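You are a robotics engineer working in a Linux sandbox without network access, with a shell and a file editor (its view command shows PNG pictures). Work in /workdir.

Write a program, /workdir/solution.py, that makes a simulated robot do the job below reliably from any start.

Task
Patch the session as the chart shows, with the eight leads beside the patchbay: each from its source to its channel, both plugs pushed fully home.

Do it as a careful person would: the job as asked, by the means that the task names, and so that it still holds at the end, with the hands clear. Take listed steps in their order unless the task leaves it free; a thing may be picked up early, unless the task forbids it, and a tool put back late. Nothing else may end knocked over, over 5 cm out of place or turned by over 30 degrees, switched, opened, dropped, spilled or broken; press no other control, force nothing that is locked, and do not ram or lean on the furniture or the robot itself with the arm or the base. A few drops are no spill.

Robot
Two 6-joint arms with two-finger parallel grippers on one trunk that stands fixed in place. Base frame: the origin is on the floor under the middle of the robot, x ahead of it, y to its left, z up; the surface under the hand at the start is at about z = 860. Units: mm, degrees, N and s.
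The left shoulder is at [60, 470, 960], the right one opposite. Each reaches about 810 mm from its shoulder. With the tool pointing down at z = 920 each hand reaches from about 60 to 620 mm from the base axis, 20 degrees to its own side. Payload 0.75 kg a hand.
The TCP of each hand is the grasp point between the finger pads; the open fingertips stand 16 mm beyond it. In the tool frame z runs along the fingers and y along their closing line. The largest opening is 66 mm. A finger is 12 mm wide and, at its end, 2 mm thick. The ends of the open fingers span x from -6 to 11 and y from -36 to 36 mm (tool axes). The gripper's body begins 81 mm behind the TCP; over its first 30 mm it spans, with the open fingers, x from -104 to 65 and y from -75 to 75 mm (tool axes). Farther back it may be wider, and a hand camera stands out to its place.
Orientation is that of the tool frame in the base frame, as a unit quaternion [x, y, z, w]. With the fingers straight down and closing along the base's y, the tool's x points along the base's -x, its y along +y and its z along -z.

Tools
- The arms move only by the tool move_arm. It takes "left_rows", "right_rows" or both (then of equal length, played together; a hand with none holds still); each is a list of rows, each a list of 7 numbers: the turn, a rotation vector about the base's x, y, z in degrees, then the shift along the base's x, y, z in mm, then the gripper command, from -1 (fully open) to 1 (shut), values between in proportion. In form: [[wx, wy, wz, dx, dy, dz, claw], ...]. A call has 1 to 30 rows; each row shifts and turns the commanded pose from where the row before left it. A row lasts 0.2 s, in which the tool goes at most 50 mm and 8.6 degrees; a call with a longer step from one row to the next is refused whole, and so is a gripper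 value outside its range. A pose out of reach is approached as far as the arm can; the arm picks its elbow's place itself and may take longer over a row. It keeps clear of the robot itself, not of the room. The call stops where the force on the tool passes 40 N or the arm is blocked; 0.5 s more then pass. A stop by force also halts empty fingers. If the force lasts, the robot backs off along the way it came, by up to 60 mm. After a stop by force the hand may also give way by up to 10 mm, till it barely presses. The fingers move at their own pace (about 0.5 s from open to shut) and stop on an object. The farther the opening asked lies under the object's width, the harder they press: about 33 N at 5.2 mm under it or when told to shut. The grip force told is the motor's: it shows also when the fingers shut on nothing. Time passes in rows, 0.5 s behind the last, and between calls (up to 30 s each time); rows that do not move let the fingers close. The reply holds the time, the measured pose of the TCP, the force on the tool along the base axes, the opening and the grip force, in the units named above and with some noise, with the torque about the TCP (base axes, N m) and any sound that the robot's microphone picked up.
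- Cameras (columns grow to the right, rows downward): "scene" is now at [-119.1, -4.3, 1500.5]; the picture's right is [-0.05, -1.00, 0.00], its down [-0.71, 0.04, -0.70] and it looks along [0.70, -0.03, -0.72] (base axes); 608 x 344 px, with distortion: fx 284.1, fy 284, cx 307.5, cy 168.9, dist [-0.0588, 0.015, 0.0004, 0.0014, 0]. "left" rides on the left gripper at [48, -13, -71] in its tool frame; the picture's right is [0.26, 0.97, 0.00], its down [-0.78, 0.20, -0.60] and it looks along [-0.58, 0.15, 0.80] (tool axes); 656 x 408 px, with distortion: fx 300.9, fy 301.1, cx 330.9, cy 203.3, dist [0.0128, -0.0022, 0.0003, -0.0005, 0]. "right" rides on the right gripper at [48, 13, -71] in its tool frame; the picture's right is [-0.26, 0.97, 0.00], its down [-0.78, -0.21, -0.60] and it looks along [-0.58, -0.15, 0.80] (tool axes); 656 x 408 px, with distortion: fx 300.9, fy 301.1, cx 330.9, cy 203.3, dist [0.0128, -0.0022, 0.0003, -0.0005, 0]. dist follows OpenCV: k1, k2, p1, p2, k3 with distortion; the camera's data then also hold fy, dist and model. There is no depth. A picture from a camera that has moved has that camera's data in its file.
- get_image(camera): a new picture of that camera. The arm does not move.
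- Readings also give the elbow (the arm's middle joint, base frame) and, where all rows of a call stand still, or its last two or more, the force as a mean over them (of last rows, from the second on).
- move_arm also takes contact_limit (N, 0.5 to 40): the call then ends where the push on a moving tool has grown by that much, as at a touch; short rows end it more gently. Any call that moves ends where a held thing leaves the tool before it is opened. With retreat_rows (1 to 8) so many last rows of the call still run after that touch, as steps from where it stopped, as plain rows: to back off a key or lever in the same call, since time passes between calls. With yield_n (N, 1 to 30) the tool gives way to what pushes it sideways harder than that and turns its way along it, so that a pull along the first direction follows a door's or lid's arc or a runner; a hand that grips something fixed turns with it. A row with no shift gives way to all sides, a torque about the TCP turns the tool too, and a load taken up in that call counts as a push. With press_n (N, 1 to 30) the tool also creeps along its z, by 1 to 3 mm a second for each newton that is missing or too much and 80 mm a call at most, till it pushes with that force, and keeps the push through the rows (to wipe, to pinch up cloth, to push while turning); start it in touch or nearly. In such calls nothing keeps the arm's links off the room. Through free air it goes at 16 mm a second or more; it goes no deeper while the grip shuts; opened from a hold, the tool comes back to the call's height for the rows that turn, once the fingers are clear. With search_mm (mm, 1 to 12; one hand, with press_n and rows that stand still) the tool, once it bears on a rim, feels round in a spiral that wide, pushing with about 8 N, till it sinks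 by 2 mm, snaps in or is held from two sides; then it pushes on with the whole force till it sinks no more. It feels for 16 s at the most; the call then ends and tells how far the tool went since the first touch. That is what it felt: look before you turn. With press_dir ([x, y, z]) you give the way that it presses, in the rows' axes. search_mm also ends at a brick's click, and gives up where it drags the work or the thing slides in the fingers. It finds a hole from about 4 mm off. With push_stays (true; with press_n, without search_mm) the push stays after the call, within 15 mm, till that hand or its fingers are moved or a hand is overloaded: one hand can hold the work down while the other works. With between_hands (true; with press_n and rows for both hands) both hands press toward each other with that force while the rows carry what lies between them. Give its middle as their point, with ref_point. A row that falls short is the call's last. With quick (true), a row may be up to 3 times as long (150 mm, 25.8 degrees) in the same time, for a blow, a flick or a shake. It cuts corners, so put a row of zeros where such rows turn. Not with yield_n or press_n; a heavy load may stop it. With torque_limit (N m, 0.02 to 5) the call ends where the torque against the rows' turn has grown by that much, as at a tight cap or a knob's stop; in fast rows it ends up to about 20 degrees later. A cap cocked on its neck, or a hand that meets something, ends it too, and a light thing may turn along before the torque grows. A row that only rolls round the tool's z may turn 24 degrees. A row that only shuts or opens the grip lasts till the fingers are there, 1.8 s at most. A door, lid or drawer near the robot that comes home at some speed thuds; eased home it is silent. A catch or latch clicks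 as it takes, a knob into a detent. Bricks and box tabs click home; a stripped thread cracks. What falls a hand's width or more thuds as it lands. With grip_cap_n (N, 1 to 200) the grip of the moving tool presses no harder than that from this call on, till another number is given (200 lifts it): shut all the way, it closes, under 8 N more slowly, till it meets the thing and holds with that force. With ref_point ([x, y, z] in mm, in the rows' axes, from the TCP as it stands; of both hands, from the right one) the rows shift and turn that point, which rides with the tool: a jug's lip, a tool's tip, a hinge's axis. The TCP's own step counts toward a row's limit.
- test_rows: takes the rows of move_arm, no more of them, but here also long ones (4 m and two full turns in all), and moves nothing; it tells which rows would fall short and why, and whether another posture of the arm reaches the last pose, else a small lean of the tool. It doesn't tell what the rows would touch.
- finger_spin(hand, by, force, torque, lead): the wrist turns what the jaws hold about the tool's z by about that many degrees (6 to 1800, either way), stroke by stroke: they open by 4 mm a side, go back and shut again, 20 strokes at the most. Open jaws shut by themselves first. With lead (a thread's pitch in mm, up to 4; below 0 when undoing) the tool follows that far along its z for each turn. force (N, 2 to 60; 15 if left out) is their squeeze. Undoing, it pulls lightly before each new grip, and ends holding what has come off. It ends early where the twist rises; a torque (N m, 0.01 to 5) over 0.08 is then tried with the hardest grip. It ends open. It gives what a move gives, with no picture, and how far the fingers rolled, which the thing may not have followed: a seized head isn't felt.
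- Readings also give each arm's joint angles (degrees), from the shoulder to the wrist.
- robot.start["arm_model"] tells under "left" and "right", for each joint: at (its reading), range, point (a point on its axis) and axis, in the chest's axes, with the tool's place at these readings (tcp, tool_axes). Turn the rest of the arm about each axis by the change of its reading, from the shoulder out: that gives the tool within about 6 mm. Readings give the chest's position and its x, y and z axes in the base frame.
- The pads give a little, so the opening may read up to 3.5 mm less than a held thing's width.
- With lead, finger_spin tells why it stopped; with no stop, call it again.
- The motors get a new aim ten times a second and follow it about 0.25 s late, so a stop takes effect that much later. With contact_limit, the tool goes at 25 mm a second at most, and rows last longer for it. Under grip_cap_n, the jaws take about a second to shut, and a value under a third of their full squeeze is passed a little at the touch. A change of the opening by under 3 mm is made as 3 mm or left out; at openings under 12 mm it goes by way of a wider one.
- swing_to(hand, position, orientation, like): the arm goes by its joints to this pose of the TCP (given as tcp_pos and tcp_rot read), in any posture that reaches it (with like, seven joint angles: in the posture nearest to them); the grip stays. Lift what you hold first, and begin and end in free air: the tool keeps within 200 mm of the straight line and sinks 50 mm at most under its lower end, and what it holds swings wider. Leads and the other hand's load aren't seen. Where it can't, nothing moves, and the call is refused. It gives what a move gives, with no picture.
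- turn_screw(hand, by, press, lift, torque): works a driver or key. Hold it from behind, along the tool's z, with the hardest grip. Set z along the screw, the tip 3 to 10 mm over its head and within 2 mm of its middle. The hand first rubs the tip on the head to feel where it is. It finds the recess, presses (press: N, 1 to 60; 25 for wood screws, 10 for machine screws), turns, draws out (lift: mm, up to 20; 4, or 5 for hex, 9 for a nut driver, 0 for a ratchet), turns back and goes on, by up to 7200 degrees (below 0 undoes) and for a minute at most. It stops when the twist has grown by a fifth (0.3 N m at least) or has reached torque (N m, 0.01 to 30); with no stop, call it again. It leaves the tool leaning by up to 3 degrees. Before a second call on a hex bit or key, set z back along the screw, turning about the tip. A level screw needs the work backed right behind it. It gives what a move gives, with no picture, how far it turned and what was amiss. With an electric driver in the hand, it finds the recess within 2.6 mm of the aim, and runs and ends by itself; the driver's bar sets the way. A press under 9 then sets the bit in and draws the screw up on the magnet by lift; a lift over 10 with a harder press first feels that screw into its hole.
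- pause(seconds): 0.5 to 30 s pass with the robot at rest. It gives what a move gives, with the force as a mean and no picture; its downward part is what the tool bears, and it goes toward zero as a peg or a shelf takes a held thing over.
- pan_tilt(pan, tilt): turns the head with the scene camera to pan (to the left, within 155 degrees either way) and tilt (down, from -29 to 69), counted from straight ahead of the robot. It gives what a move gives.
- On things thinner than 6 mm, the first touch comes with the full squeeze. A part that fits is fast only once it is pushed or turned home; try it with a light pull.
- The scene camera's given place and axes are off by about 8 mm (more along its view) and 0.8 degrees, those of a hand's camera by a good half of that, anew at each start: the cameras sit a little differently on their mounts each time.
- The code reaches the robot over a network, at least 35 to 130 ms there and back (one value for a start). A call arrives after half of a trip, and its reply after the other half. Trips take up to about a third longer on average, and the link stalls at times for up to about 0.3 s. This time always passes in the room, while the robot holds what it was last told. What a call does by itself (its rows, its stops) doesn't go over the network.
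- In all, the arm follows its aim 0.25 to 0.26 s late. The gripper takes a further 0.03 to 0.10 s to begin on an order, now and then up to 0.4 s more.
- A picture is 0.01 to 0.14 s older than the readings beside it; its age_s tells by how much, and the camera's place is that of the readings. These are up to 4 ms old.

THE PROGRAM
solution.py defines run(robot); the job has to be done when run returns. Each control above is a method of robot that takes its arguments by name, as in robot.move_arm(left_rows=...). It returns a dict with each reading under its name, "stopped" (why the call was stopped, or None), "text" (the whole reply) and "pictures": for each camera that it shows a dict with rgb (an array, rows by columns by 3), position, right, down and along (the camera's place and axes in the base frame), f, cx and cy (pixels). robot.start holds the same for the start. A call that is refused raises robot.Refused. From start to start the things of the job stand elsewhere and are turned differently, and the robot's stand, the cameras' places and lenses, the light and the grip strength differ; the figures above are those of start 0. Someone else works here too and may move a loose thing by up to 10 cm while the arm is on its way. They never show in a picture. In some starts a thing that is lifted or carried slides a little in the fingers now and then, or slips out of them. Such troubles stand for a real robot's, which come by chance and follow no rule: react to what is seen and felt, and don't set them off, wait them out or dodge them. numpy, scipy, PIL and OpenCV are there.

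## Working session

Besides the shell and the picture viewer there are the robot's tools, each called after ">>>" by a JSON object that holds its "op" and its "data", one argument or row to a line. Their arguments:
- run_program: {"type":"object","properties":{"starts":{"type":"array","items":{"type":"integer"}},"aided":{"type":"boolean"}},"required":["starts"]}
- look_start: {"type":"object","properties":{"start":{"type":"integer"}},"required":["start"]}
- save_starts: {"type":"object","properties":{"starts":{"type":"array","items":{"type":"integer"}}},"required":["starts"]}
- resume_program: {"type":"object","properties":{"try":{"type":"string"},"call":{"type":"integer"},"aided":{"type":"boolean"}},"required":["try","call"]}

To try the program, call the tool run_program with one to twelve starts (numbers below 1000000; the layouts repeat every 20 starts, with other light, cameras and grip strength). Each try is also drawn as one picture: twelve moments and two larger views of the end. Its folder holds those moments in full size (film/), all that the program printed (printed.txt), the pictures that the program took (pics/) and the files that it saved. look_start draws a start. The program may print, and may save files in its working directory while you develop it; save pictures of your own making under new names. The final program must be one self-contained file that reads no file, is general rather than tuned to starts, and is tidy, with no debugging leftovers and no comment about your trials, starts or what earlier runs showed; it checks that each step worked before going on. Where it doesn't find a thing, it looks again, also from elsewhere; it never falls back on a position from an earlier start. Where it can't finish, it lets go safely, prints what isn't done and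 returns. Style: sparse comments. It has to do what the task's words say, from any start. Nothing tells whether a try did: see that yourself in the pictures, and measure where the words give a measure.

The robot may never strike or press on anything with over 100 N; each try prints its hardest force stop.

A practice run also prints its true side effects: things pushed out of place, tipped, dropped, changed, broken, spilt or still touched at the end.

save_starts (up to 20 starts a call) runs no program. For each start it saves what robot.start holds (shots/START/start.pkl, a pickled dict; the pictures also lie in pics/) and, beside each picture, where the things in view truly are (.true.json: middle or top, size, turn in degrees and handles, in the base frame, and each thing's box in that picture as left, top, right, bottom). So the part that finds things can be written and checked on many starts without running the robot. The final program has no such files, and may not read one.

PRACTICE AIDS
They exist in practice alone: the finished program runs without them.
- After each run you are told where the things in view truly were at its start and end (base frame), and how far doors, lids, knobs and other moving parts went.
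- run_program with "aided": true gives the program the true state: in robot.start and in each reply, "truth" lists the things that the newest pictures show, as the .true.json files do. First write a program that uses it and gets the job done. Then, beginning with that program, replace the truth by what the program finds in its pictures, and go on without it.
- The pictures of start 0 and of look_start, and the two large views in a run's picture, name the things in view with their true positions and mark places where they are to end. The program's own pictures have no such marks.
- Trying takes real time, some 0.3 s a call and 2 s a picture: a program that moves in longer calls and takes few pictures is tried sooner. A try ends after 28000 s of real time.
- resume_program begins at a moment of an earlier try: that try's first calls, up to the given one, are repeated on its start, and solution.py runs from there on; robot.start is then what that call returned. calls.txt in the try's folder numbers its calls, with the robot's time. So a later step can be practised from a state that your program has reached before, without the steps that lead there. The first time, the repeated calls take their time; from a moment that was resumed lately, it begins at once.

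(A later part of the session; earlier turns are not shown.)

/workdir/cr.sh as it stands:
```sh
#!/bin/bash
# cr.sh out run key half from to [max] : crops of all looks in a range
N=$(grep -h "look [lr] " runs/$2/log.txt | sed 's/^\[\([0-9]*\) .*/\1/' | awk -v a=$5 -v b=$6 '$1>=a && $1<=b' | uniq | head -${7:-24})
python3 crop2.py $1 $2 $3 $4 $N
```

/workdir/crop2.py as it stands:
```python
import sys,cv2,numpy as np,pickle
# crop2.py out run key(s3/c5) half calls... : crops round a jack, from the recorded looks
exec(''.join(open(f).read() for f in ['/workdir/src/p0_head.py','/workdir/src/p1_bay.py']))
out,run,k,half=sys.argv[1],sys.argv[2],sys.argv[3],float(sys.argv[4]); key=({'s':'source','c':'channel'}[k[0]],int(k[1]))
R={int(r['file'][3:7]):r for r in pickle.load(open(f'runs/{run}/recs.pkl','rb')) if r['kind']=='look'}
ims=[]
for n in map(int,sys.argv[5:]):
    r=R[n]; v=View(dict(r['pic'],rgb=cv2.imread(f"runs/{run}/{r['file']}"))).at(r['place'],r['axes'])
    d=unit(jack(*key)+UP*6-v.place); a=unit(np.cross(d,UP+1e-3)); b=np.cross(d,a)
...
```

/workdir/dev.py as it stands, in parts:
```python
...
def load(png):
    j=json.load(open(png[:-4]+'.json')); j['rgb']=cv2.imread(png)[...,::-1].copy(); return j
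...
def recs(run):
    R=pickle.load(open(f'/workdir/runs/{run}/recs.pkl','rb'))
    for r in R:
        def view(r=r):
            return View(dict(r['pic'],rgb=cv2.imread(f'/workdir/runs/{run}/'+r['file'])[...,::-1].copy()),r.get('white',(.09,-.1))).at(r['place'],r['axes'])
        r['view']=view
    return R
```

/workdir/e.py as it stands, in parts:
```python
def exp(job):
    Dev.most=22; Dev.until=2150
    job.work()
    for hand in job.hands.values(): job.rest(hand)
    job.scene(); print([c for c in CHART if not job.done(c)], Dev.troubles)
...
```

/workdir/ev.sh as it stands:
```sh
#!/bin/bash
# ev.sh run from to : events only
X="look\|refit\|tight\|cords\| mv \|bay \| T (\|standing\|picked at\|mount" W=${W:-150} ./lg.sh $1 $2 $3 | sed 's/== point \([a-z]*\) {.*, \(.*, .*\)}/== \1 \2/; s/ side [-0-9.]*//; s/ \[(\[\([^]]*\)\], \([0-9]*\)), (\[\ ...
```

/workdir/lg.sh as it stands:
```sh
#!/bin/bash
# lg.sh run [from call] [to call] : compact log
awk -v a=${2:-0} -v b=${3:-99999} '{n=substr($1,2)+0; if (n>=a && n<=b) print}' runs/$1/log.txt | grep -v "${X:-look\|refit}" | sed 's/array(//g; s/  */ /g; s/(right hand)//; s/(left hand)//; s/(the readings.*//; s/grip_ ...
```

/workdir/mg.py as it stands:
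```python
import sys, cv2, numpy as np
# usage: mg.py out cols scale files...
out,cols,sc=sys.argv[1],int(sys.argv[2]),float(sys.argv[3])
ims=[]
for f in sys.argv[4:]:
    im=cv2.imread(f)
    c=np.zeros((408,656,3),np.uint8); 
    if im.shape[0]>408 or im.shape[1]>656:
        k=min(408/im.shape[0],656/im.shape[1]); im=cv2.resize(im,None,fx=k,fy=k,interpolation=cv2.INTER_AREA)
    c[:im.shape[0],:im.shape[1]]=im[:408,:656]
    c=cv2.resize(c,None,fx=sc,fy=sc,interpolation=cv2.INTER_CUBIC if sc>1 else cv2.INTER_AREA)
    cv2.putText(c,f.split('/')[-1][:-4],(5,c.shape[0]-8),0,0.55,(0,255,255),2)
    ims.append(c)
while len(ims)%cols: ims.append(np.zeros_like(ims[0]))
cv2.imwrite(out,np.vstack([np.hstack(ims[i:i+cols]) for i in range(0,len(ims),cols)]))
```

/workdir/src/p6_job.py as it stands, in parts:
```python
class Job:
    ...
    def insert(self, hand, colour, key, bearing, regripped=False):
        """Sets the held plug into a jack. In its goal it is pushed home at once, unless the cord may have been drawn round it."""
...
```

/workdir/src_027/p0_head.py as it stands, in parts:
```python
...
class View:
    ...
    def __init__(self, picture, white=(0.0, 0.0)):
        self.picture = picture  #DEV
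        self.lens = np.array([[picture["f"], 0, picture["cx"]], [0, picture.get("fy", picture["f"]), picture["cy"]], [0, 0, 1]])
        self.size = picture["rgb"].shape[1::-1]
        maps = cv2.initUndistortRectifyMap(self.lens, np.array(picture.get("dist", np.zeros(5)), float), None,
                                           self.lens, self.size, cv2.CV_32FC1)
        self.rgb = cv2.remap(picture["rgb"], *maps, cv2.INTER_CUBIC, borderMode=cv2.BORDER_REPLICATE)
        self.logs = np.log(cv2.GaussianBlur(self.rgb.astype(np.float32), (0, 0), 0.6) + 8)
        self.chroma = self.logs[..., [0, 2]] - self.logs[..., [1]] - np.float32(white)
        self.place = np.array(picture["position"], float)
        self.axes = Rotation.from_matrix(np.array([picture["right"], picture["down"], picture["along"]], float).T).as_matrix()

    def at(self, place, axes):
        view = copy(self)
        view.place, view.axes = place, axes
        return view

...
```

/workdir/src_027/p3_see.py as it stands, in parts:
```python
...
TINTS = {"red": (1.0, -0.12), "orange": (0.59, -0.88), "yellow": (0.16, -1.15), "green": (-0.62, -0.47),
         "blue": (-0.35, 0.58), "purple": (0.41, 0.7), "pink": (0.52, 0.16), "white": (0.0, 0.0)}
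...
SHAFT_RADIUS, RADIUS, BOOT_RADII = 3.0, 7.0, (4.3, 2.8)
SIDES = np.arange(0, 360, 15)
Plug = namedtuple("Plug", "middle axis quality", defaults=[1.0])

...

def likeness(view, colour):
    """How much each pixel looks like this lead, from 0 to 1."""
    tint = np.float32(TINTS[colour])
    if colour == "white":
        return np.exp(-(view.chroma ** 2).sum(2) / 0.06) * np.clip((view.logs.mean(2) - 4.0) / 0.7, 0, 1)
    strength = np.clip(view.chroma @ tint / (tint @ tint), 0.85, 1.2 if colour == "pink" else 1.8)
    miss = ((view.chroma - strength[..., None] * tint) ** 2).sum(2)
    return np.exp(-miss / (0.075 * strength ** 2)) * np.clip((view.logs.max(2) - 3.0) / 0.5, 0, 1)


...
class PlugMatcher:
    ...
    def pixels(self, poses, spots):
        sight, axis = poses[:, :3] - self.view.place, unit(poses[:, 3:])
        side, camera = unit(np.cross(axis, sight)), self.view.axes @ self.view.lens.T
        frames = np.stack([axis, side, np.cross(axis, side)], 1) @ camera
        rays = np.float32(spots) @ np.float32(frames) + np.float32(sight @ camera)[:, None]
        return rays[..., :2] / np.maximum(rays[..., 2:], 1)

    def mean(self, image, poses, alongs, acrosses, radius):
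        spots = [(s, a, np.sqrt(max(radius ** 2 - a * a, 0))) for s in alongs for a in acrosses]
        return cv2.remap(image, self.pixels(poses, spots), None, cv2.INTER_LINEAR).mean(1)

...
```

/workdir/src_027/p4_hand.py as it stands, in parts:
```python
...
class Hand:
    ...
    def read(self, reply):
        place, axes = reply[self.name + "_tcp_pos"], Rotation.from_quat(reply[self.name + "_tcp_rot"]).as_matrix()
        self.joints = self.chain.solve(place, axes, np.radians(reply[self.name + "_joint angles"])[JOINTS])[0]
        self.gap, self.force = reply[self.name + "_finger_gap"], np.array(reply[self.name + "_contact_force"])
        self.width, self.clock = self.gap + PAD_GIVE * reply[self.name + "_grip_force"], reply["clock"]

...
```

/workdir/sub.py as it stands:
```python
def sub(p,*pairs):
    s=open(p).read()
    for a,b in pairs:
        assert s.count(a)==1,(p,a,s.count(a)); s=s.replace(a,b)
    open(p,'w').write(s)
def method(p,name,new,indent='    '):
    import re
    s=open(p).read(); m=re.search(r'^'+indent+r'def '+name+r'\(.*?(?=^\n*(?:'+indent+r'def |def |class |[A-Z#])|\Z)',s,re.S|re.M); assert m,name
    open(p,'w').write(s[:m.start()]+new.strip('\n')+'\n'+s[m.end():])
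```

View /workdir/v/a.png

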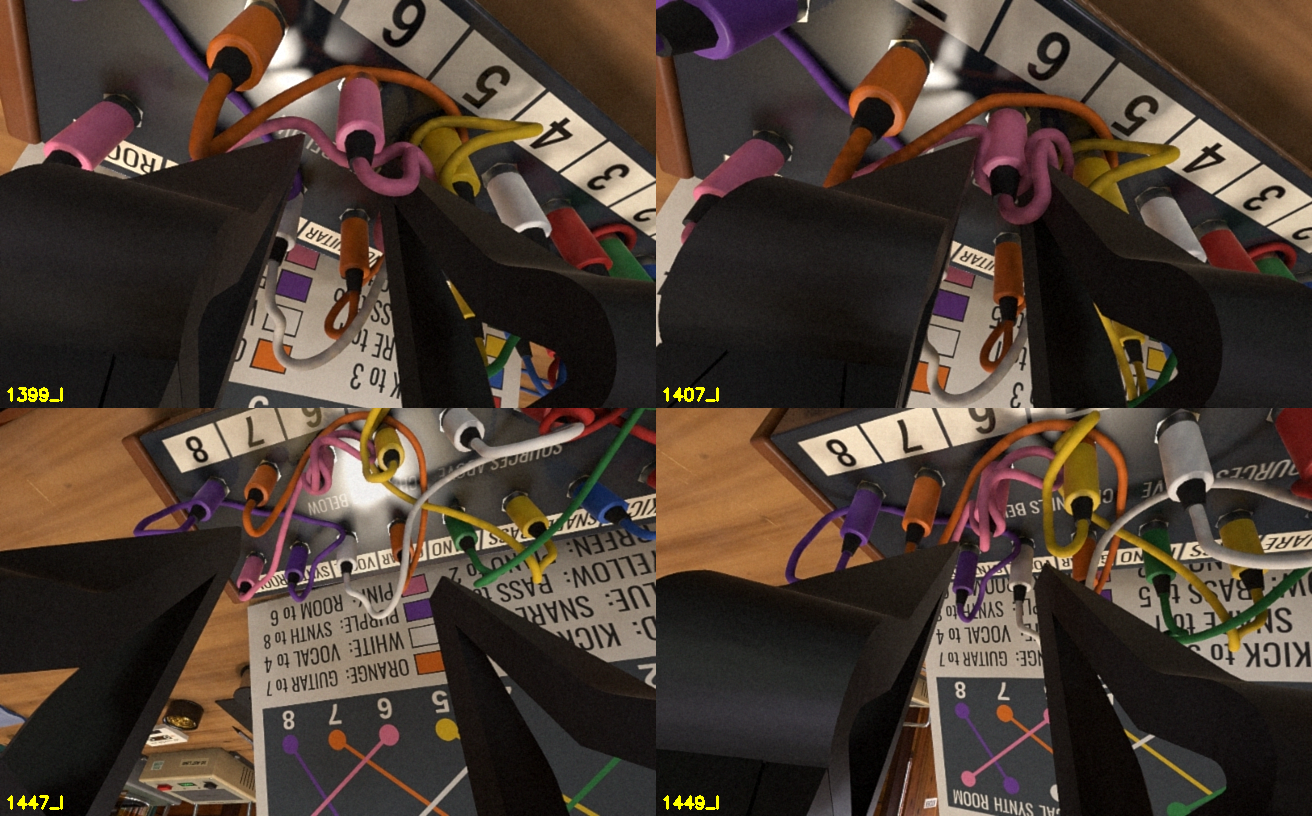

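View /workdir/runs/027_start101/film.png

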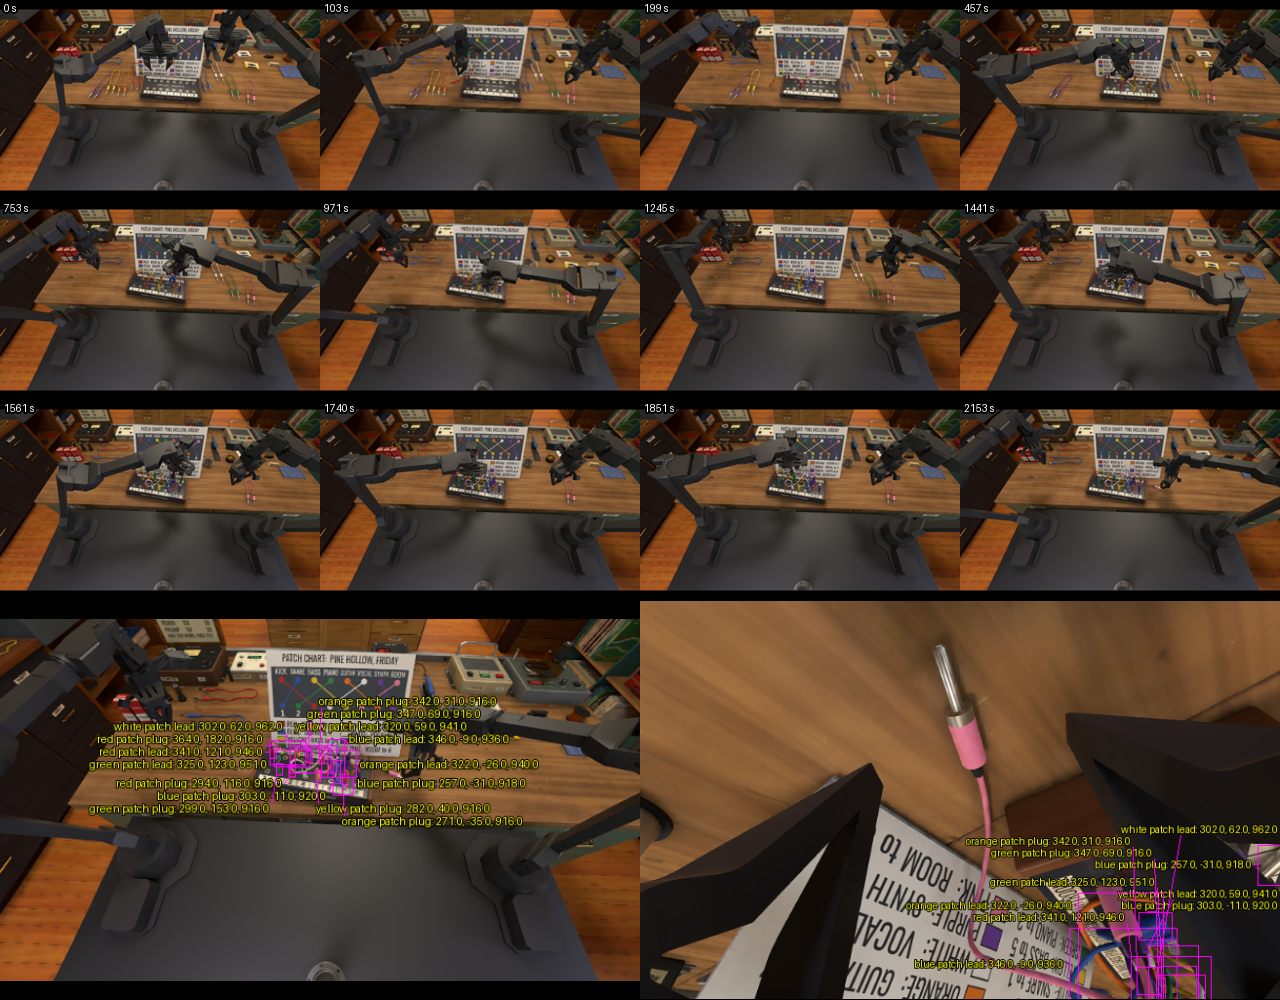

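```bash
cd /workdir && E=runs/027_start101/im; python3 mg.py v/a.png 3 0.75 $E/0659_r.png $E/0675_r.png $E/0692_r.png $E/0744_r.png $E/0764_r.png $E/0781_r.png $E/0811_r.png $E/0831_r.png $E/0833_r.png; X="refit\|risen\|look\|cords" W=110 ./lg.sh 027_start101 678 704 | grep -v "==" | head -34
```

```text
[678 837] mv r 3 [269.9 -0.8 967.9] F [ 0.1 -0.1 4.6] gap 27.4 0.1 
[679 838] mv r 2 [275.2 -0. 955.3] F [-3.5 -1.7 2.6] gap 27.4 0.1 
[680 839] mv r 1 [274.6 0.5 954.8] F [-1.3 -0.5 2.6] gap 11.9 33.0 
[680 839] picked at [4.4 0. 9.2]
[681 840] mv r 3 [275.3 0.5 963.5] F [-0.5 1.8 -6.5] gap 11.9 32.7 
[682 841] mv r 2 [276.6 1.7 976.2] F [-0.6 1. -6.3] gap 11.9 32.9 
[683 842] mv r 1 [277.1 1.2 994.4] F [ 0.6 1.6 -5.9] gap 11.9 32.6 
[683 842] route [((C, 6), (S, 2)), ((C, 4), (C, 1))]
[684 843] mv r 3 [ 276.3 4.9 1086. ] F [ -3.2 -14.6 -5.4] gap 11.5 32.6 
[685 845] mv r 3 [ 278.7 5.1 1175.3] F [ -4.4 -10.9 -8.2] gap 11.5 32.5 
[686 846] mv r 3 [ 284.7 -100.5 1178.1] F [ 2.2 11.3 7. ] gap 11.5 33.4 
[687 847] mv r 3 [ 284.4 -201.3 1178.4] F [3. 6.9 6.1] gap 11.5 32.6 
[688 848] mv r 4 [ 291.2 -207.9 1110.8] F [1. 0.3 4.2] gap 11.5 33.3 
[689 850] mv r 3 [ 286.9 -121.5 1080.7] F [-1.9 -7.4 -3.8] gap 11.5 33.2 
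[690 851] mv r 3 [ 279.2 -29.4 1054.1] F [ -3.2 -11.4 -4.4] gap 11.5 33.1 
[691 852] mv r 3 [278. 0.9 995.1] F [0.3 1.8 3.2] gap 11.5 33.6 
[692 852] held [ 4. -0.4 13.6] angle 30.2 side 1.33 q 0.51 tip [-28.1 -56.6 23.1] []
[692 852] now wound 0.0
[693 855] mv r 2 [271.3 -0.4 980.8] F [ 4.3 13.6 0.8] gap 11.5 32.8 
[694 855] T (C, 6) tip [-1. -0.4 8.5] lean [-1. 1.2] None
[695 856] mv r 1 [272.5 -0.9 977.6] F [1.1 1.3 3.8] gap 11.5 33.2 
[696 856] T (C, 6) tip [ 0.8 -0.2 5.5] lean [-0.4 1.4] None
[697 858] mv r 3 [267. 1.6 970.1] F [-2. -0.7 8.8] gap 11.5 32.7 
[698 858] T (C, 6) tip [ 7.1 5.3 -0.3] lean [9.3 4.7] None
[699 860] mv r 2 [271.1 -0.7 975. ] F [ -4.2 -11.8 -2.7] gap 11.5 33.2 
[700 860] T (C, 6) tip [ 1.4 -2. 2.4] lean [ 0.3 -0.4] None
[701 861] mv r 1 [269.5 2.1 975.6] F [-0.5 -6.7 -3.1] gap 11.5 33.1 
[702 861] T (C, 6) tip [-1.2 1. 2.8] lean [-0.2 0. ] None
[703 863] mv r 2 [270.3 2.4 969.9] F [ 1.7 6.6 10.6] gap 11.9 32.5 
[704 863] T (C, 6) tip [-0.1 1.9 -2.8] lean [0.1 0.3] None
```

View /workdir/v/a.png

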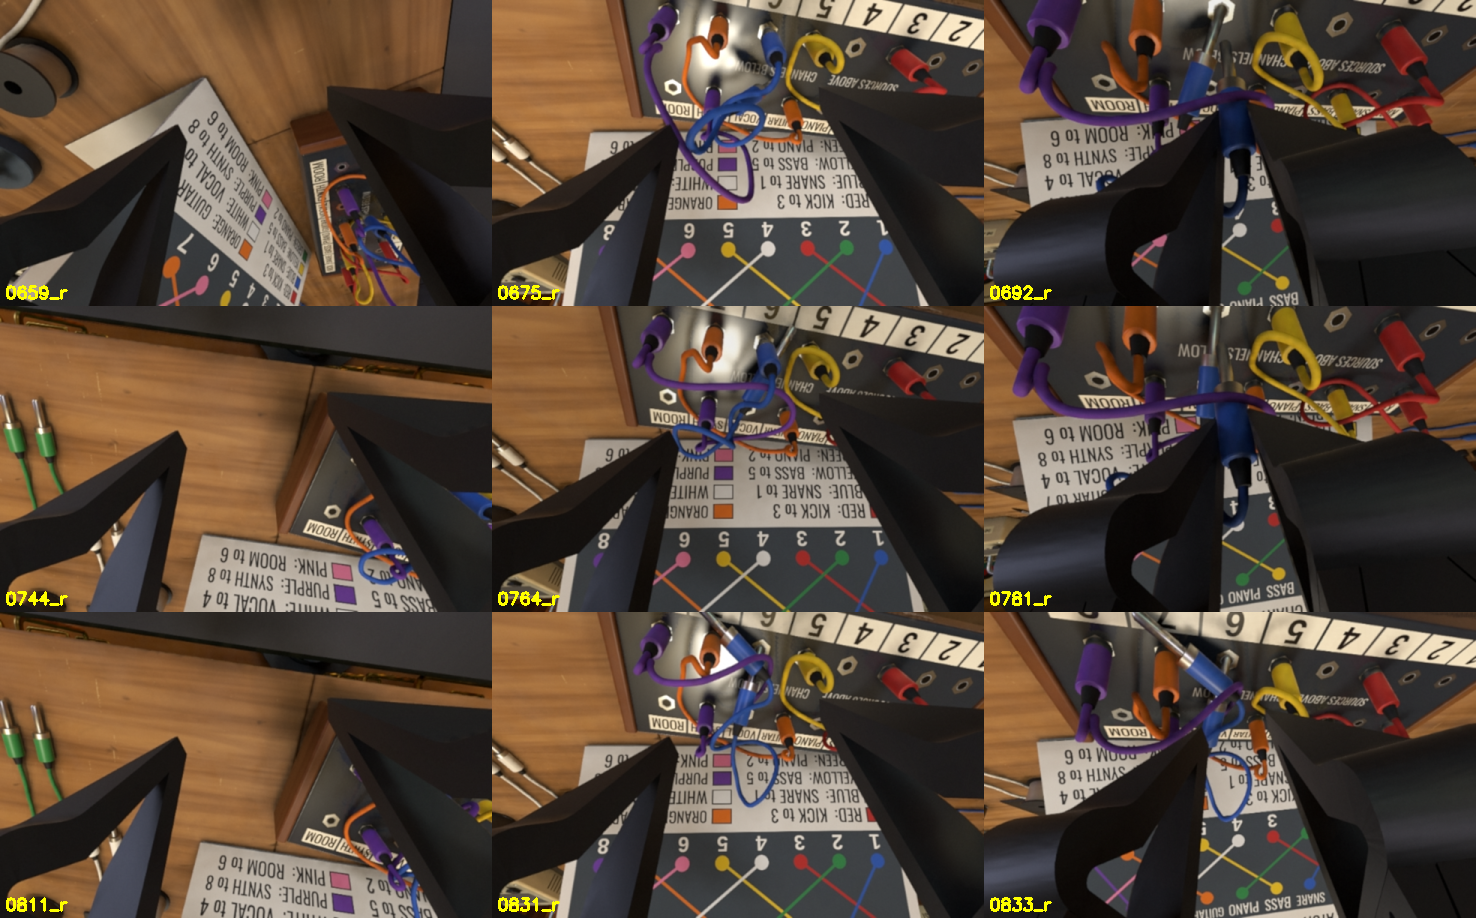

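```bash
cd /workdir && python3 - <<'E'
import re,glob,pickle,numpy as np
for f in sorted(glob.glob('runs/027*/log.txt')):
    L=open(f).read().splitlines()
    for i,l in enumerate(L):
        if '   under' in l:
            o=[f[14:17],l.split('[')[1].split(']')[0],' '.join(l.split()[3:5])]
            for m in L[i+1:]:
                if 'raking' in m: o.append('tilt'+m.split()[-1][:3])
                if 'tips at' in m: o.append('tips'+m.split('tips at')[1].replace('  ',' '))
                if 'raked to' in m: rk=m.split('raked to')[1].split()[0:2]
                if 'gripped at' in m: g=np.array(m.split('at')[1].strip(' []').split(),float)
                if 'stroked to' in m: s=np.array(m.split('to')[1].strip(' []').split(),float); o.append(f'({g[0]:.0f}:{g[1]:.1f}>{s[1]:.1f})')
                if ' mv ' in m and ('snap' in m or 'pop' in m): o.append('SNAP' if 'snap' in m else 'POP')
                if '   height' in m: o.append('h'+m.split()[-2][:3]); key=m.split('(')[1].split(')')[0].replace("'",'')[0]+m.split(')')[0][-1]
                if '== point' in m: o.append(key); break
            print(' '.join(o))
print('detours',[[round(float(l.split()[5])) for l in open(f) if '] wound' in l and abs(float(l.split()[5]))>130] for f in sorted(glob.glob('runs/02[347]*/log.txt'))])
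big=[]
for f in sorted(glob.glob('runs/02[347]*/calls.pkl')):
    for n,k,kw,r in pickle.load(open(f,'rb')):
        if k=='move_arm':
            h='left' if 'left_rows' in kw else 'right'
            if 9.5<r[h+'_finger_gap']<15.5 and r[h+'_tcp_pos'][2]>992 and not r['stopped']: big.append((np.linalg.norm(r[h+'_contact_force']),f[14:17],n))
big.sort(reverse=True); print(len(big),np.percentile([b[0] for b in big],[50,90,99]).round(1),[(round(a),b,c) for a,b,c in big[:26]])
E
./ev.sh 027_start113 490 520 | cut -c1-90 | grep -v "=="
```

```text
101 1349 1650 180 0.57 tilt7.9 tips [-5.2 3.4] (5:6.0>2.7) (8:6.2>2.4) (12:7.0>2.7) (6:5.9>2.4) h4.0 h3.7 h3.4 h3.2 s4
101 1457 1761 165 0.54 tilt7.9 tips [-6.9 3.3] (2:6.6>3.7) (4:7.0>3.3) (4:6.9>3.0) (4:8.0>3.5) h3.5 h3.0 h3.0 h3.0 h3.1 s4
101 1549 1859 180 0.53 tilt7.9 tips [-9.6 3.4] (5:6.2>4.0) (5:6.6>4.1) (7:5.9>3.7) (8:5.8>2.5) h4.0 h2.1 h1.2 h3.1 s4
101 1642 1953 180 0.52 tilt7.9 tips [-9.2 -0. ] (4:2.8>2.5) (4:4.3>3.4) (6:5.1>4.1) (6:5.8>4.0) h3.7 h3.6 h3.5 h3.2 h3.4 h3.6 s4
101 1715 2038 180 0.36 tilt0.0 tips [-5.2 3.7] SNAP (5:6.6>3.4) h1.5 h1.0 h0.7 h0.8 h0.7 s4
102 452 543 150 0.57 tilt7.9 tips [-8.9 3.3] (8:6.2>2.9) (8:6.5>3.1) (6:6.0>4.4) (6:6.2>3.5) h3.2 h4.3 h3.2 h3.5 h2.9 h4.0 c5
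102 540 633 270 0.69 tilt7.9 tips [-4.6 3.3] (1:6.4>2.6) (2:7.7>3.8) (4:6.7>3.5) (2:6.9>3.6) h0.2 h0.5 h0.4 h0.0 h0.0 h0.2 h0.2 c5
102 783 895 225 0.28 tilt7.9 tips [-9.8 2.3] (4:4.4>1.4) (9:5.1>0.1) (4:5.3>1.7) (5:5.4>2.3) h0.3 h0.4 h0.6 h0.3 h0.5 h0.3 c8
102 1129 1288 45 0.44 tilt0.0 tips [-5.4 3.9] (2:7.1>5.0) (2:6.7>4.0) (2:6.8>4.1) (3:7.7>4.4) h2.5 h3.9 h2.7 c2
102 1212 1378 255 0.31 tilt0.0 tips [-3.1 3.5] (3:5.9>4.1) SNAP (1:6.2>3.8) h0.6 h0.4 h0.4 h0.3 h0.7 c2
102 1394 1589 195 0.5 tilt7.9 SNAP tips [-4.6 19.2] (-0:21.8>20.7) (0:21.9>20.1) (2:22.8>21.6) (3:22.7>21.3) c2
108 700 748 0 0.53 tilt-15 tips [-7.5 -0. ] SNAP (-0:3.6>0.0) h0.6 h0.3 h0.3 h-0. h0.1 c5
113 911 1010 30 0.26 tilt7.9 tips [-7.3 1.2] c5
113 947 1046 30 0.44 tilt0.0 tips [-4.7 3.2] SNAP (2:6.2>3.0) h1.7 h0.1 h0.1 h0.0 h-0. c4
detours [[-192, 140, 140, 180, -140, -229, -143, -144, -138], [194, 180, -191, -140, -138], [-192, 139, 141, 180, 304, -140, -140, -143, -142, -138], [196, 140, 178, -191, -302, -140, -139], [139, 195, 200, 200, -190, -140, -137], [-205, 140, 180, -139, 131], [168, 139, 140, 180, 302, -142, -141, -138], [138, 194, 139, 202, -191, -140, -138], [139, 194, 140, 194, -191, -141, -142, -142], [-202, 140, 180, 303, -140, -142, -141, -139], [-192, -191, 137, 180, 302, -140], [195, 140, 201, 238, -191, -139]]
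2805 [10.2 17.7 24.1] [(37, '110', 1011), (34, '100', 933), (33, '100', 939), (33, '101', 617), (30, '101', 616), (28, '110', 1088), (28, '113', 396), (28, '110', 1139), (27, '112', 589), (27, '101', 625), (27, '100', 905), (27, '112', 191), (27, '110', 1010), (26, '111', 91), (26, '111', 868), (26, '117', 624), (25, '100', 90), (25, '108', 528), (25, '107', 371), (25, '107', 531), (25, '110', 1195), (25, '108', 529), (25, '102', 951), (25, '107', 318), (24, '110', 1194), (24, '107', 369)]
[492 559] held [5.3 0.3 5.8] angle 27.71 q 0.46 tip [-24.9 22.6 24.6] []
[492 559] now wound 116.85
[507 575] height (C, 4) 13.3 13.3
[513 581] wound 65.45 62.96 12.52 swing 0.0
[514 583] tug [ 1.1 2. -10. ]
[515 584] TROUBLE a cord is caught
[517 585] tug [ 2.1 1.8 -4.4]
[518 586] tug [ 1.4 2.9 -10.9]
```

```bash
cd /workdir && grep -n "def jack" -A4 src/p1_bay.py; head -12 src/p1_bay.py | grep "="; ./cr.sh v/a.png 027_start101 s4 30 1345 1725 200 >/dev/null; python3 crop2.py v/a.png 027_start101 s4 30 $(grep -h "look [lr] " runs/027_start101/log.txt | sed 's/^\[\([0-9]*\) .*/\1/' | uniq | awk '($1>=1346 && $1<=1372) || ($1>=1454 && $1<=1482) || ($1>=1546 && $1<=1575) || ($1>=1639 && $1<=1665)|| ($1>=1712 && $1<=1740)' | head -24); X="refit\|risen\|standing\|tight" W=110 ./lg.sh 027_start101 1362 1373
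```

```text
8:def jack(row, number):
9-    return np.array([ROW if row == "source" else -ROW, (4.5 - number) * PITCH, NUT_TOP])
10-
11-
12-def panel_drawing(points, soft):
PITCH, ROW, BAY_HALF, BAY_HEIGHT = 38.0, 30.0, np.array([70.0, 175.0]), 50.0
LABEL_ROWS, LABEL_HALF, NUT_TOP = ((45.85, 63.15), (-64.55, -44.75)), 18.0, 0.3
EX, EY = np.array([1.0, 0.0, 0.0]), np.array([0.0, 1.0, 0.0])
    return np.array([ROW if row == "source" else -ROW, (4.5 - number) * PITCH, NUT_TOP])
[1362 1662] mv l 1 [352.5 73.3 945.6] F [-1. 1.5 -4.5] gap 11.9 32.4 
[1363 1663] mv l 1 [352.5 73.3 945.6] F [-1.6 1.4 -6.1] gap 11.9 33.1 
[1364 1664] mv l 1 [352.4 73.3 945.6] F [-1. 0.2 -7.4] gap 11.9 33.1 
[1365 1665] mv l 1 [352.2 73.3 945.7] F [ 0.2 -0.8 -8. ] gap 11.9 32.9 
[1366 1666] mv l 1 [352.2 73.3 945.8] F [-1.1 1. -8.6] gap 11.9 33.3 
[1367 1667] mv l 1 [352.2 73.3 945.8] F [ 1. -1.1 -8.3] gap 11.9 32.8 
[1368 1668] mv l 1 [352.1 73.4 945.8] F [ 0.7 0.1 -10.6] gap 11.9 32.9 
[1369 1668] mv l 1 [351.6 73.8 945.8] F [ 0.3 -0.1 -11.7] gap 11.9 32.9 
[1370 1669] mv l 1 [351.6 73.8 945.9] F [ -1.6 1.6 -13.4] gap 11.9 32.7 
[1371 1670] mv l 1 [351.9 73.2 946. ] F [ 4.7 -7.5 14.5] gap 11.9 33.3 
[1372 1672] mv l 1 [350.8 75.1 939.7] F [ 2. -3.9 7.5] gap 16.9 0.7 
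[1373 1673] mv l 6 [356.8 71.4 931.4] F [-1.1 -3.8 18.6] gap 16.9 0.2 
```

View /workdir/v/a.png

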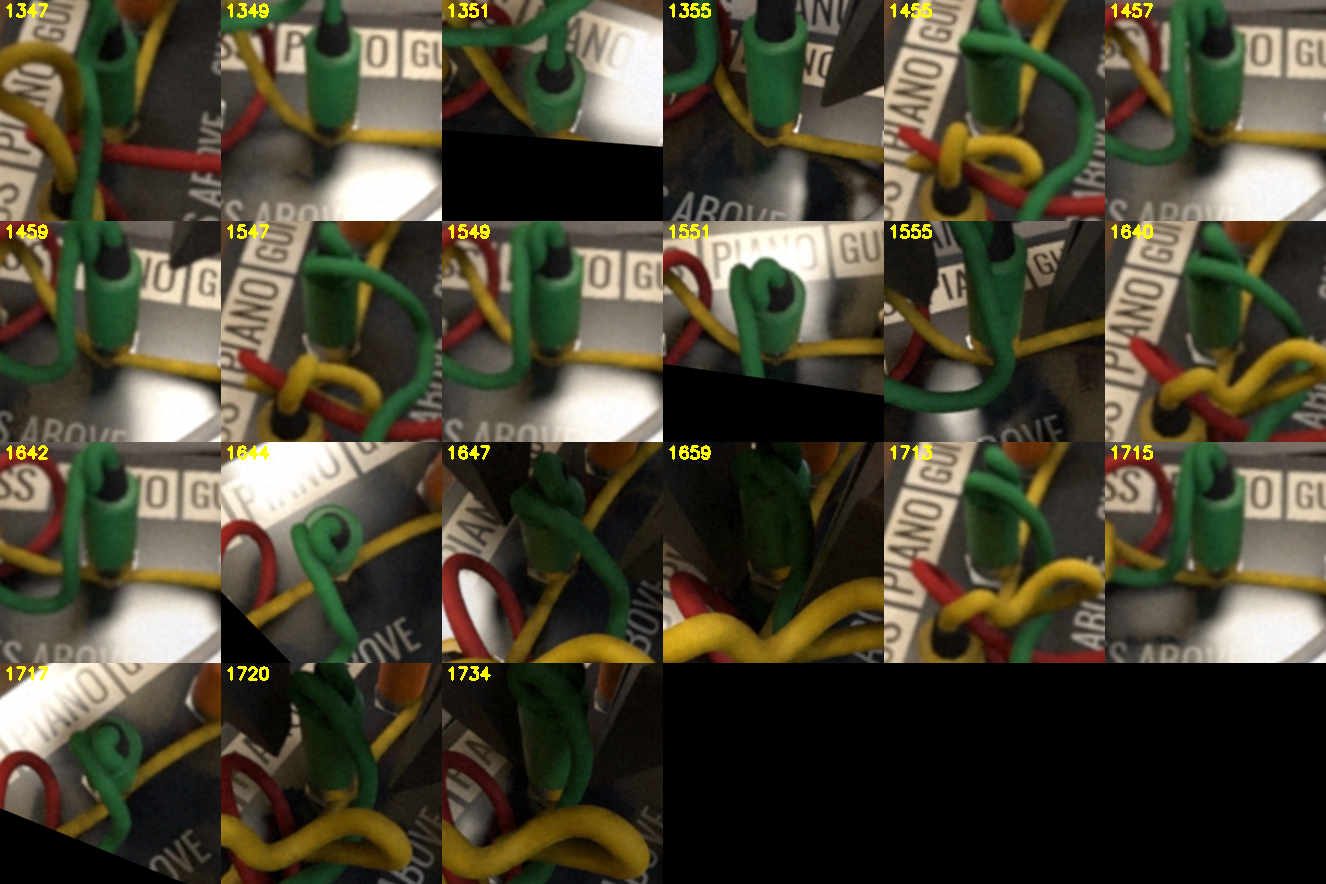

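```bash
cd /workdir && python3 - <<'E'
import re,glob
for f in sorted(glob.glob('runs/027*/log.txt')):
    L=open(f).read().splitlines()
    for i,l in enumerate(L):
        if '   under' in l:
            o=[]; F=None
            for m in L[i+1:]:
                if ' mv ' in m: F=float(m.split('F [')[1].split(']')[0].split()[2]); gap=m.split('gap ')[1].split()[0]
                if 'risen' in m: o.append(f"{F:.0f}:{float(m.split()[-1])+1.3:.1f}")
                if 'tips at' in m or '== point' in m: break
            print(f[14:17],l.split()[0][1:],len(o),' '.join(o[:1]+o[-5:]))
E
python3 - <<'E'
import cv2,numpy as np
im=cv2.imread('/workdir/runs/027_start113/im/1155_r.png')[...,::-1]
print([im[148+k//2,310+k].tolist() for k in range(-10,12,3)], 'wood',im[100,200].tolist(),im[50,400].tolist(),'paper',im[290,290].tolist(),'orange',im[345,500].tolist(),'purple',im[285,435].tolist())
im=cv2.imread('/workdir/runs/027_start113/im/1167_r.png')[...,::-1]
print([im[195,309+k].tolist() for k in range(-9,10,3)])
E
cat crop2.py | head -20
```

```text
101 1349 14 3:-0.0 -9:0.3 -8:0.3 -11:0.3 -12:0.3 -13:0.4
101 1457 7 -2:0.0 -6:0.1 -7:0.3 -7:0.5 -8:1.3 -11:1.7
101 1549 14 -0:-0.0 -12:0.6 -13:0.6 -14:0.6 -15:0.9 -17:0.9
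101 1642 5 -1:0.0 -1:0.0 -8:0.1 -9:0.3 -12:0.7 -15:1.8
101 1715 8 -2:0.0 -9:0.5 -9:0.5 -10:0.7 -13:0.8 -19:1.3
102 452 9 -3:0.0 -11:0.1 -14:0.2 -16:0.2 -16:0.4 -17:1.5
102 540 9 -2:0.0 -13:0.4 -18:0.6 -16:0.7 -18:0.8 -22:1.6
102 783 11 -3:0.0 -13:0.1 -16:0.1 -16:0.3 -17:0.8 -18:1.5
102 1129 7 -2:0.1 -6:0.2 -8:0.3 -9:0.6 -8:1.2 -10:1.4
102 1212 12 -4:0.0 -14:0.6 -15:0.7 -16:0.8 -18:0.9 -20:1.6
102 1394 2 12:0.6 12:0.6 6:1.9
108 700 14 -4:0.1 -11:1.0 -12:1.0 -13:1.0 -14:1.1 -14:1.2
113 911 14 -1:0.0 -12:0.8 -13:0.9 -14:1.0 -15:1.1 -17:1.4
113 947 14 -2:0.0 -13:0.4 -14:0.4 -16:0.5 -18:0.5 -19:0.6
[[255, 206, 222], [255, 226, 241], [255, 235, 248], [255, 240, 255], [255, 236, 249], [255, 227, 243], [253, 203, 222], [253, 160, 172]] wood [218, 137, 74] [200, 121, 62] paper [255, 255, 249] orange [255, 136, 43] purple [215, 100, 235]
[[254, 185, 175], [255, 243, 255], [255, 255, 255], [255, 255, 255], [255, 255, 255], [255, 237, 249], [221, 145, 125]]
import sys,cv2,numpy as np,pickle
# crop2.py out run key(s3/c5) half calls... : crops round a jack, from the recorded looks
exec(''.join(open(f).read() for f in ['/workdir/src/p0_head.py','/workdir/src/p1_bay.py']))
out,run,k,half=sys.argv[1],sys.argv[2],sys.argv[3],float(sys.argv[4]); key=({'s':'source','c':'channel'}[k[0]],int(k[1]))
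R={int(r['file'][3:7]):r for r in pickle.load(open(f'runs/{run}/recs.pkl','rb')) if r['kind']=='look'}
ims=[]
for n in map(int,sys.argv[5:]):
    r=R[n]; v=View(dict(r['pic'],rgb=cv2.imread(f"runs/{run}/{r['file']}"))).at(r['place'],r['axes'])
    d=unit(jack(*key)+UP*6-v.place); a=unit(np.cross(d,UP+1e-3)); b=np.cross(d,a)
    im=v.sample(v.rgb,grid(jack(*key)+UP*6,b,a,half,half,half/110)); cv2.putText(im,str(n),(4,16),0,.55,(0,255,255),2); ims.append(im)
while len(ims)%6: ims.append(0*ims[0])
cv2.imwrite(out,np.vstack([np.hstack(ims[i:i+6]) for i in range(0,len(ims),6)]))
```

```bash
cd /workdir && python3 - <<'E'
from sub import sub, method
S='src/p3_see.py'
method(S,'likeness','''
def washed_out(view, colour):
    """How much each pixel looks like this lead in a light so bright that the picture clips. Plain white counts beside such pixels."""
    tint = np.float32([TINTS[colour][0], 0, TINTS[colour][1]])
    darkest, shade = np.argmin(tint), tint + np.insert(view.white, 1, 0)
    expected = np.minimum(view.logs[..., [darkest]] + shade - shade[darkest], BRIGHTEST)
    depth = (BRIGHTEST - view.logs[..., darkest]) / np.ptp(tint)
    like = np.exp(-((view.logs - expected) ** 2).sum(2) / 0.012) * (view.logs.max(2) > BRIGHTEST - 0.025)
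    tinted = like * np.clip((depth - 0.1) / 0.12, 0, 1)
    return like * cv2.dilate(np.clip(cv2.blur(tinted, (5, 5)) * 3, 0, 1), np.ones((17, 17)))


def likeness(view, colour):
    """How much each pixel looks like this lead, from 0 to 1."""
    tint = np.float32(TINTS[colour])
    if colour == "white":
        like = np.exp(-(view.chroma ** 2).sum(2) / 0.06) * np.clip((view.logs.mean(2) - 4.0) / 0.7, 0, 1)
        return like * (1 - washed_out(view, "pink"))
    strength = np.clip(view.chroma @ tint / (tint @ tint), 0.85, 1.2 if colour == "pink" else 1.8)
    miss = ((view.chroma - strength[..., None] * tint) ** 2).sum(2)
    return np.maximum(np.exp(-miss / (0.075 * strength ** 2)) * np.clip((view.logs.max(2) - 3.0) / 0.5, 0, 1), washed_out(view, colour))
''',indent='')
sub(S,('SIDES = np.arange(0, 360, 15)\n','SIDES, BRIGHTEST = np.arange(0, 360, 15), float(np.log(255 + 8))\n'))
sub('src/p0_head.py',('''        self.chroma = self.logs[..., [0, 2]] - self.logs[..., [1]] - np.float32(white)
''','''        self.white = np.float32(white)
        self.chroma = self.logs[..., [0, 2]] - self.logs[..., [1]] - self.white
'''))
E
cat > t70.py <<'E'
import sys,pickle,numpy as np,cv2
def lib(d):
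    g={'note':lambda *a:None}; exec(''.join(open(f'/workdir/{d}/{f}').read() for f in ['p0_head.py','p1_bay.py','p2_kin.py','p3_see.py']),g); return g
O,N=lib('src_027'),lib('src')
def views(run,kind='look'): return {int(r['file'][3:7]):r for r in pickle.load(open(f'/workdir/runs/{run}/recs.pkl','rb')) if r['kind']==kind}
def view(g,run,r): return g['View'](dict(r['pic'],rgb=cv2.imread(f"/workdir/runs/{run}/{r['file']}")[...,::-1].copy()),r['white']).at(r['place'],r['axes'])
def show(P): return [(p.middle.round().astype(int).tolist(),round(p.quality,2)) for p in P]
if __name__=='__main__':
    run,colour=sys.argv[1:3]; R=views(run); ims=[]
    for n in [n for n in R if int(sys.argv[3])<=n<=int(sys.argv[4])]:
        out=[]
        for g in (O,N)[int(len(sys.argv)>5):]:
            v=view(g,run,R[n]); out.append(show(g['loose_plugs'](v,colour,np.r_[R[n]['pose'][0][:2],-43],230))[:3])
        print(n,R[n]['pose'][0].round().astype(int),*out)
        L=N['likeness'](v,colour); ims.append(np.hstack([v.rgb[...,::-1],np.dstack([L*255]*3).astype(np.uint8)]))
    cv2.imwrite('/workdir/v/a.png',cv2.resize(np.vstack([np.hstack(ims[0:2]),np.hstack(ims[3:5])]),None,fx=.5,fy=.5,interpolation=cv2.INTER_AREA))
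E
python3 t70.py 027_start113 pink 1155 1183; python3 t70.py 027_start101 blue 826 880 x
```

```text
1155 [   8 -219  107] [] [([33, -222, -22], 0.49), ([32, -127, 7], 0.29)]
1157 [ -51 -227  112] [] [([33, -221, -23], 0.54)]
1159 [-189 -198   -4] [] [([35, -215, -22], 0.44)]
1161 [ 101 -272   98] [([54, -189, 34], 0.26)] [([28, -227, -38], 0.31), ([54, -190, 35], 0.26)]
1163 [-187  -49   -4] [([-8, -116, 29], 0.27)] []
1167 [   0 -265  107] [] [([34, -221, -23], 0.55)]
1169 [ -61 -226  111] [([38, -122, 13], 0.26)] [([22, -227, -3], 0.34)]
1171 [-178 -232   -3] [] [([34, -217, -23], 0.45)]
1173 [ -60 -341  104] [] [([33, -222, -21], 0.54)]
1175 [-178  -87   -6] [] [([71, -215, -24], 0.31)]
1177 [ 101 -275  100] [] [([28, -226, -38], 0.28)]
1179 [ 102 -342  111] [] [([34, -224, -19], 0.52)]
1181 [ -62 -106  156] [] []
1183 [-60  16 155] [([93, 13, 16], 0.33)] [([89, 11, 21], 0.37)]
826 [-71 -15 154] [([7, -64, 28], 0.41), ([-29, -69, 16], 0.34)]
828 [-58 103 161] [([5, -61, 30], 0.38), ([75, 129, 68], 0.29)]
831 [-31 -73 128] [([-29, -69, 12], 0.42), ([9, -64, 24], 0.28)]
833 [-53 -66  87] [([-26, -71, 9], 0.29)]
841 [-46 -89 155] [([13, -61, 18], 0.37), ([-33, -76, 10], 0.35), ([75, 69, 61], 0.31)]
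844 [-76  33 146] [([-38, -67, 20], 0.37), ([12, -63, 19], 0.29)]
847 [ -45 -110  149] [([13, -61, 17], 0.39), ([-34, -76, 10], 0.32), ([74, 82, 64], 0.3)]
850 [-54 106 152] [([12, -63, 19], 0.33), ([-36, -69, 18], 0.28)]
853 [ -52 -227  103] []
855 [  97 -276  104] [([13, -67, 22], 0.33)]
859 [-53 227 105] []
863 [ -53 -346  105] []
865 [ 77 241 103] []
869 [ 115 -352  106] []
871 [-53 347 108] []
873 [ -53 -467  116] []
875 [ 98 343 103] []
877 [ 108 -465  102] []
879 [-53 468 113] []
```

```bash
cd /workdir; ls; ls src; wc -l src/*; cat mk.py; cat e.py
```

```text
bays.pkl
col.pkl
cr.sh
crop.py
crop2.py
cu.sh
d_tail.py
dev.py
e.py
e2.py
e3.py
ed1.py
ed2.py
ed3.py
ed4.py
ed5.py
ed6.py
ed7.py
ed8.py
ev.sh
fin.py
gauge.pkl
geo.py
ins.pkl
kin.py
lg.sh
mg.py
mk.py
mock.py
mock2.py
mock3.py
mont.py
pics
reg.pkl
runs
sh.py
shots
sm.sh
solution.py
src
src_014
src_016
src_017
src_018
src_019
src_020
src_020b
src_022
src_023
src_024
src_027
src_old
start0
sub.py
t1.py
t10.py
t11.py
t12.py
t13.py
t14.py
t15.py
t16.py
t17.py
t18.py
t19.py
t2.py
t20.py
t21.py
t22.py
t23.py
t24.py
t25.py
t26.py
t27.py
t28.py
t29.py
t3.py
t30.py
t31.py
t32.py
t33.py
t34.py
t35.py
t36.py
t37.py
t38.py
t39.py
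t4.py
t40.py
t41.py
t42.py
t43.py
t44.py
t45.py
t46.py
t47.py
t48.py
t49.py
t5.py
t50.py
t51.py
t52.py
t53.py
t54.py
t55.py
t56.py
t57.py
t58.py
t59.py
t6.py
t60.py
t61.py
t62.py
t63.py
t64.py
t65.py
t66.py
t7.py
t70.py
t8.py
t9.py
tr.py
v
vw.sh
xlib.py
p0_head.py
p1_bay.py
p2_kin.py
p3_see.py
p4_hand.py
p5_job.py
p6_job.py
    93 src/p0_head.py
   124 src/p1_bay.py
    58 src/p2_kin.py
   287 src/p3_see.py
   326 src/p4_hand.py
   126 src/p5_job.py
   866 src/p6_job.py
  1880 total
import sys, glob
# mk.py [tail files]: with tails a development build, without the clean one
src=''.join(open(f).read() for f in sorted(glob.glob('/workdir/src/p*.py')))
if len(sys.argv)>1: src+=''.join('\n'+open(f).read() for f in ['/workdir/d_tail.py']+sys.argv[1:] if f!='dev')
else: src=''.join(l for l in src.splitlines(True) if '#DEV' not in l)
open('/workdir/solution.py','w').write(src); compile(src,'solution.py','exec')
def exp(job):
    Dev.most=22; Dev.until=2150
    job.work()
    for hand in job.hands.values(): job.rest(hand)
    job.scene(); print([c for c in CHART if not job.done(c)], Dev.troubles)
def run(robot): dev_run(robot,exp)
```

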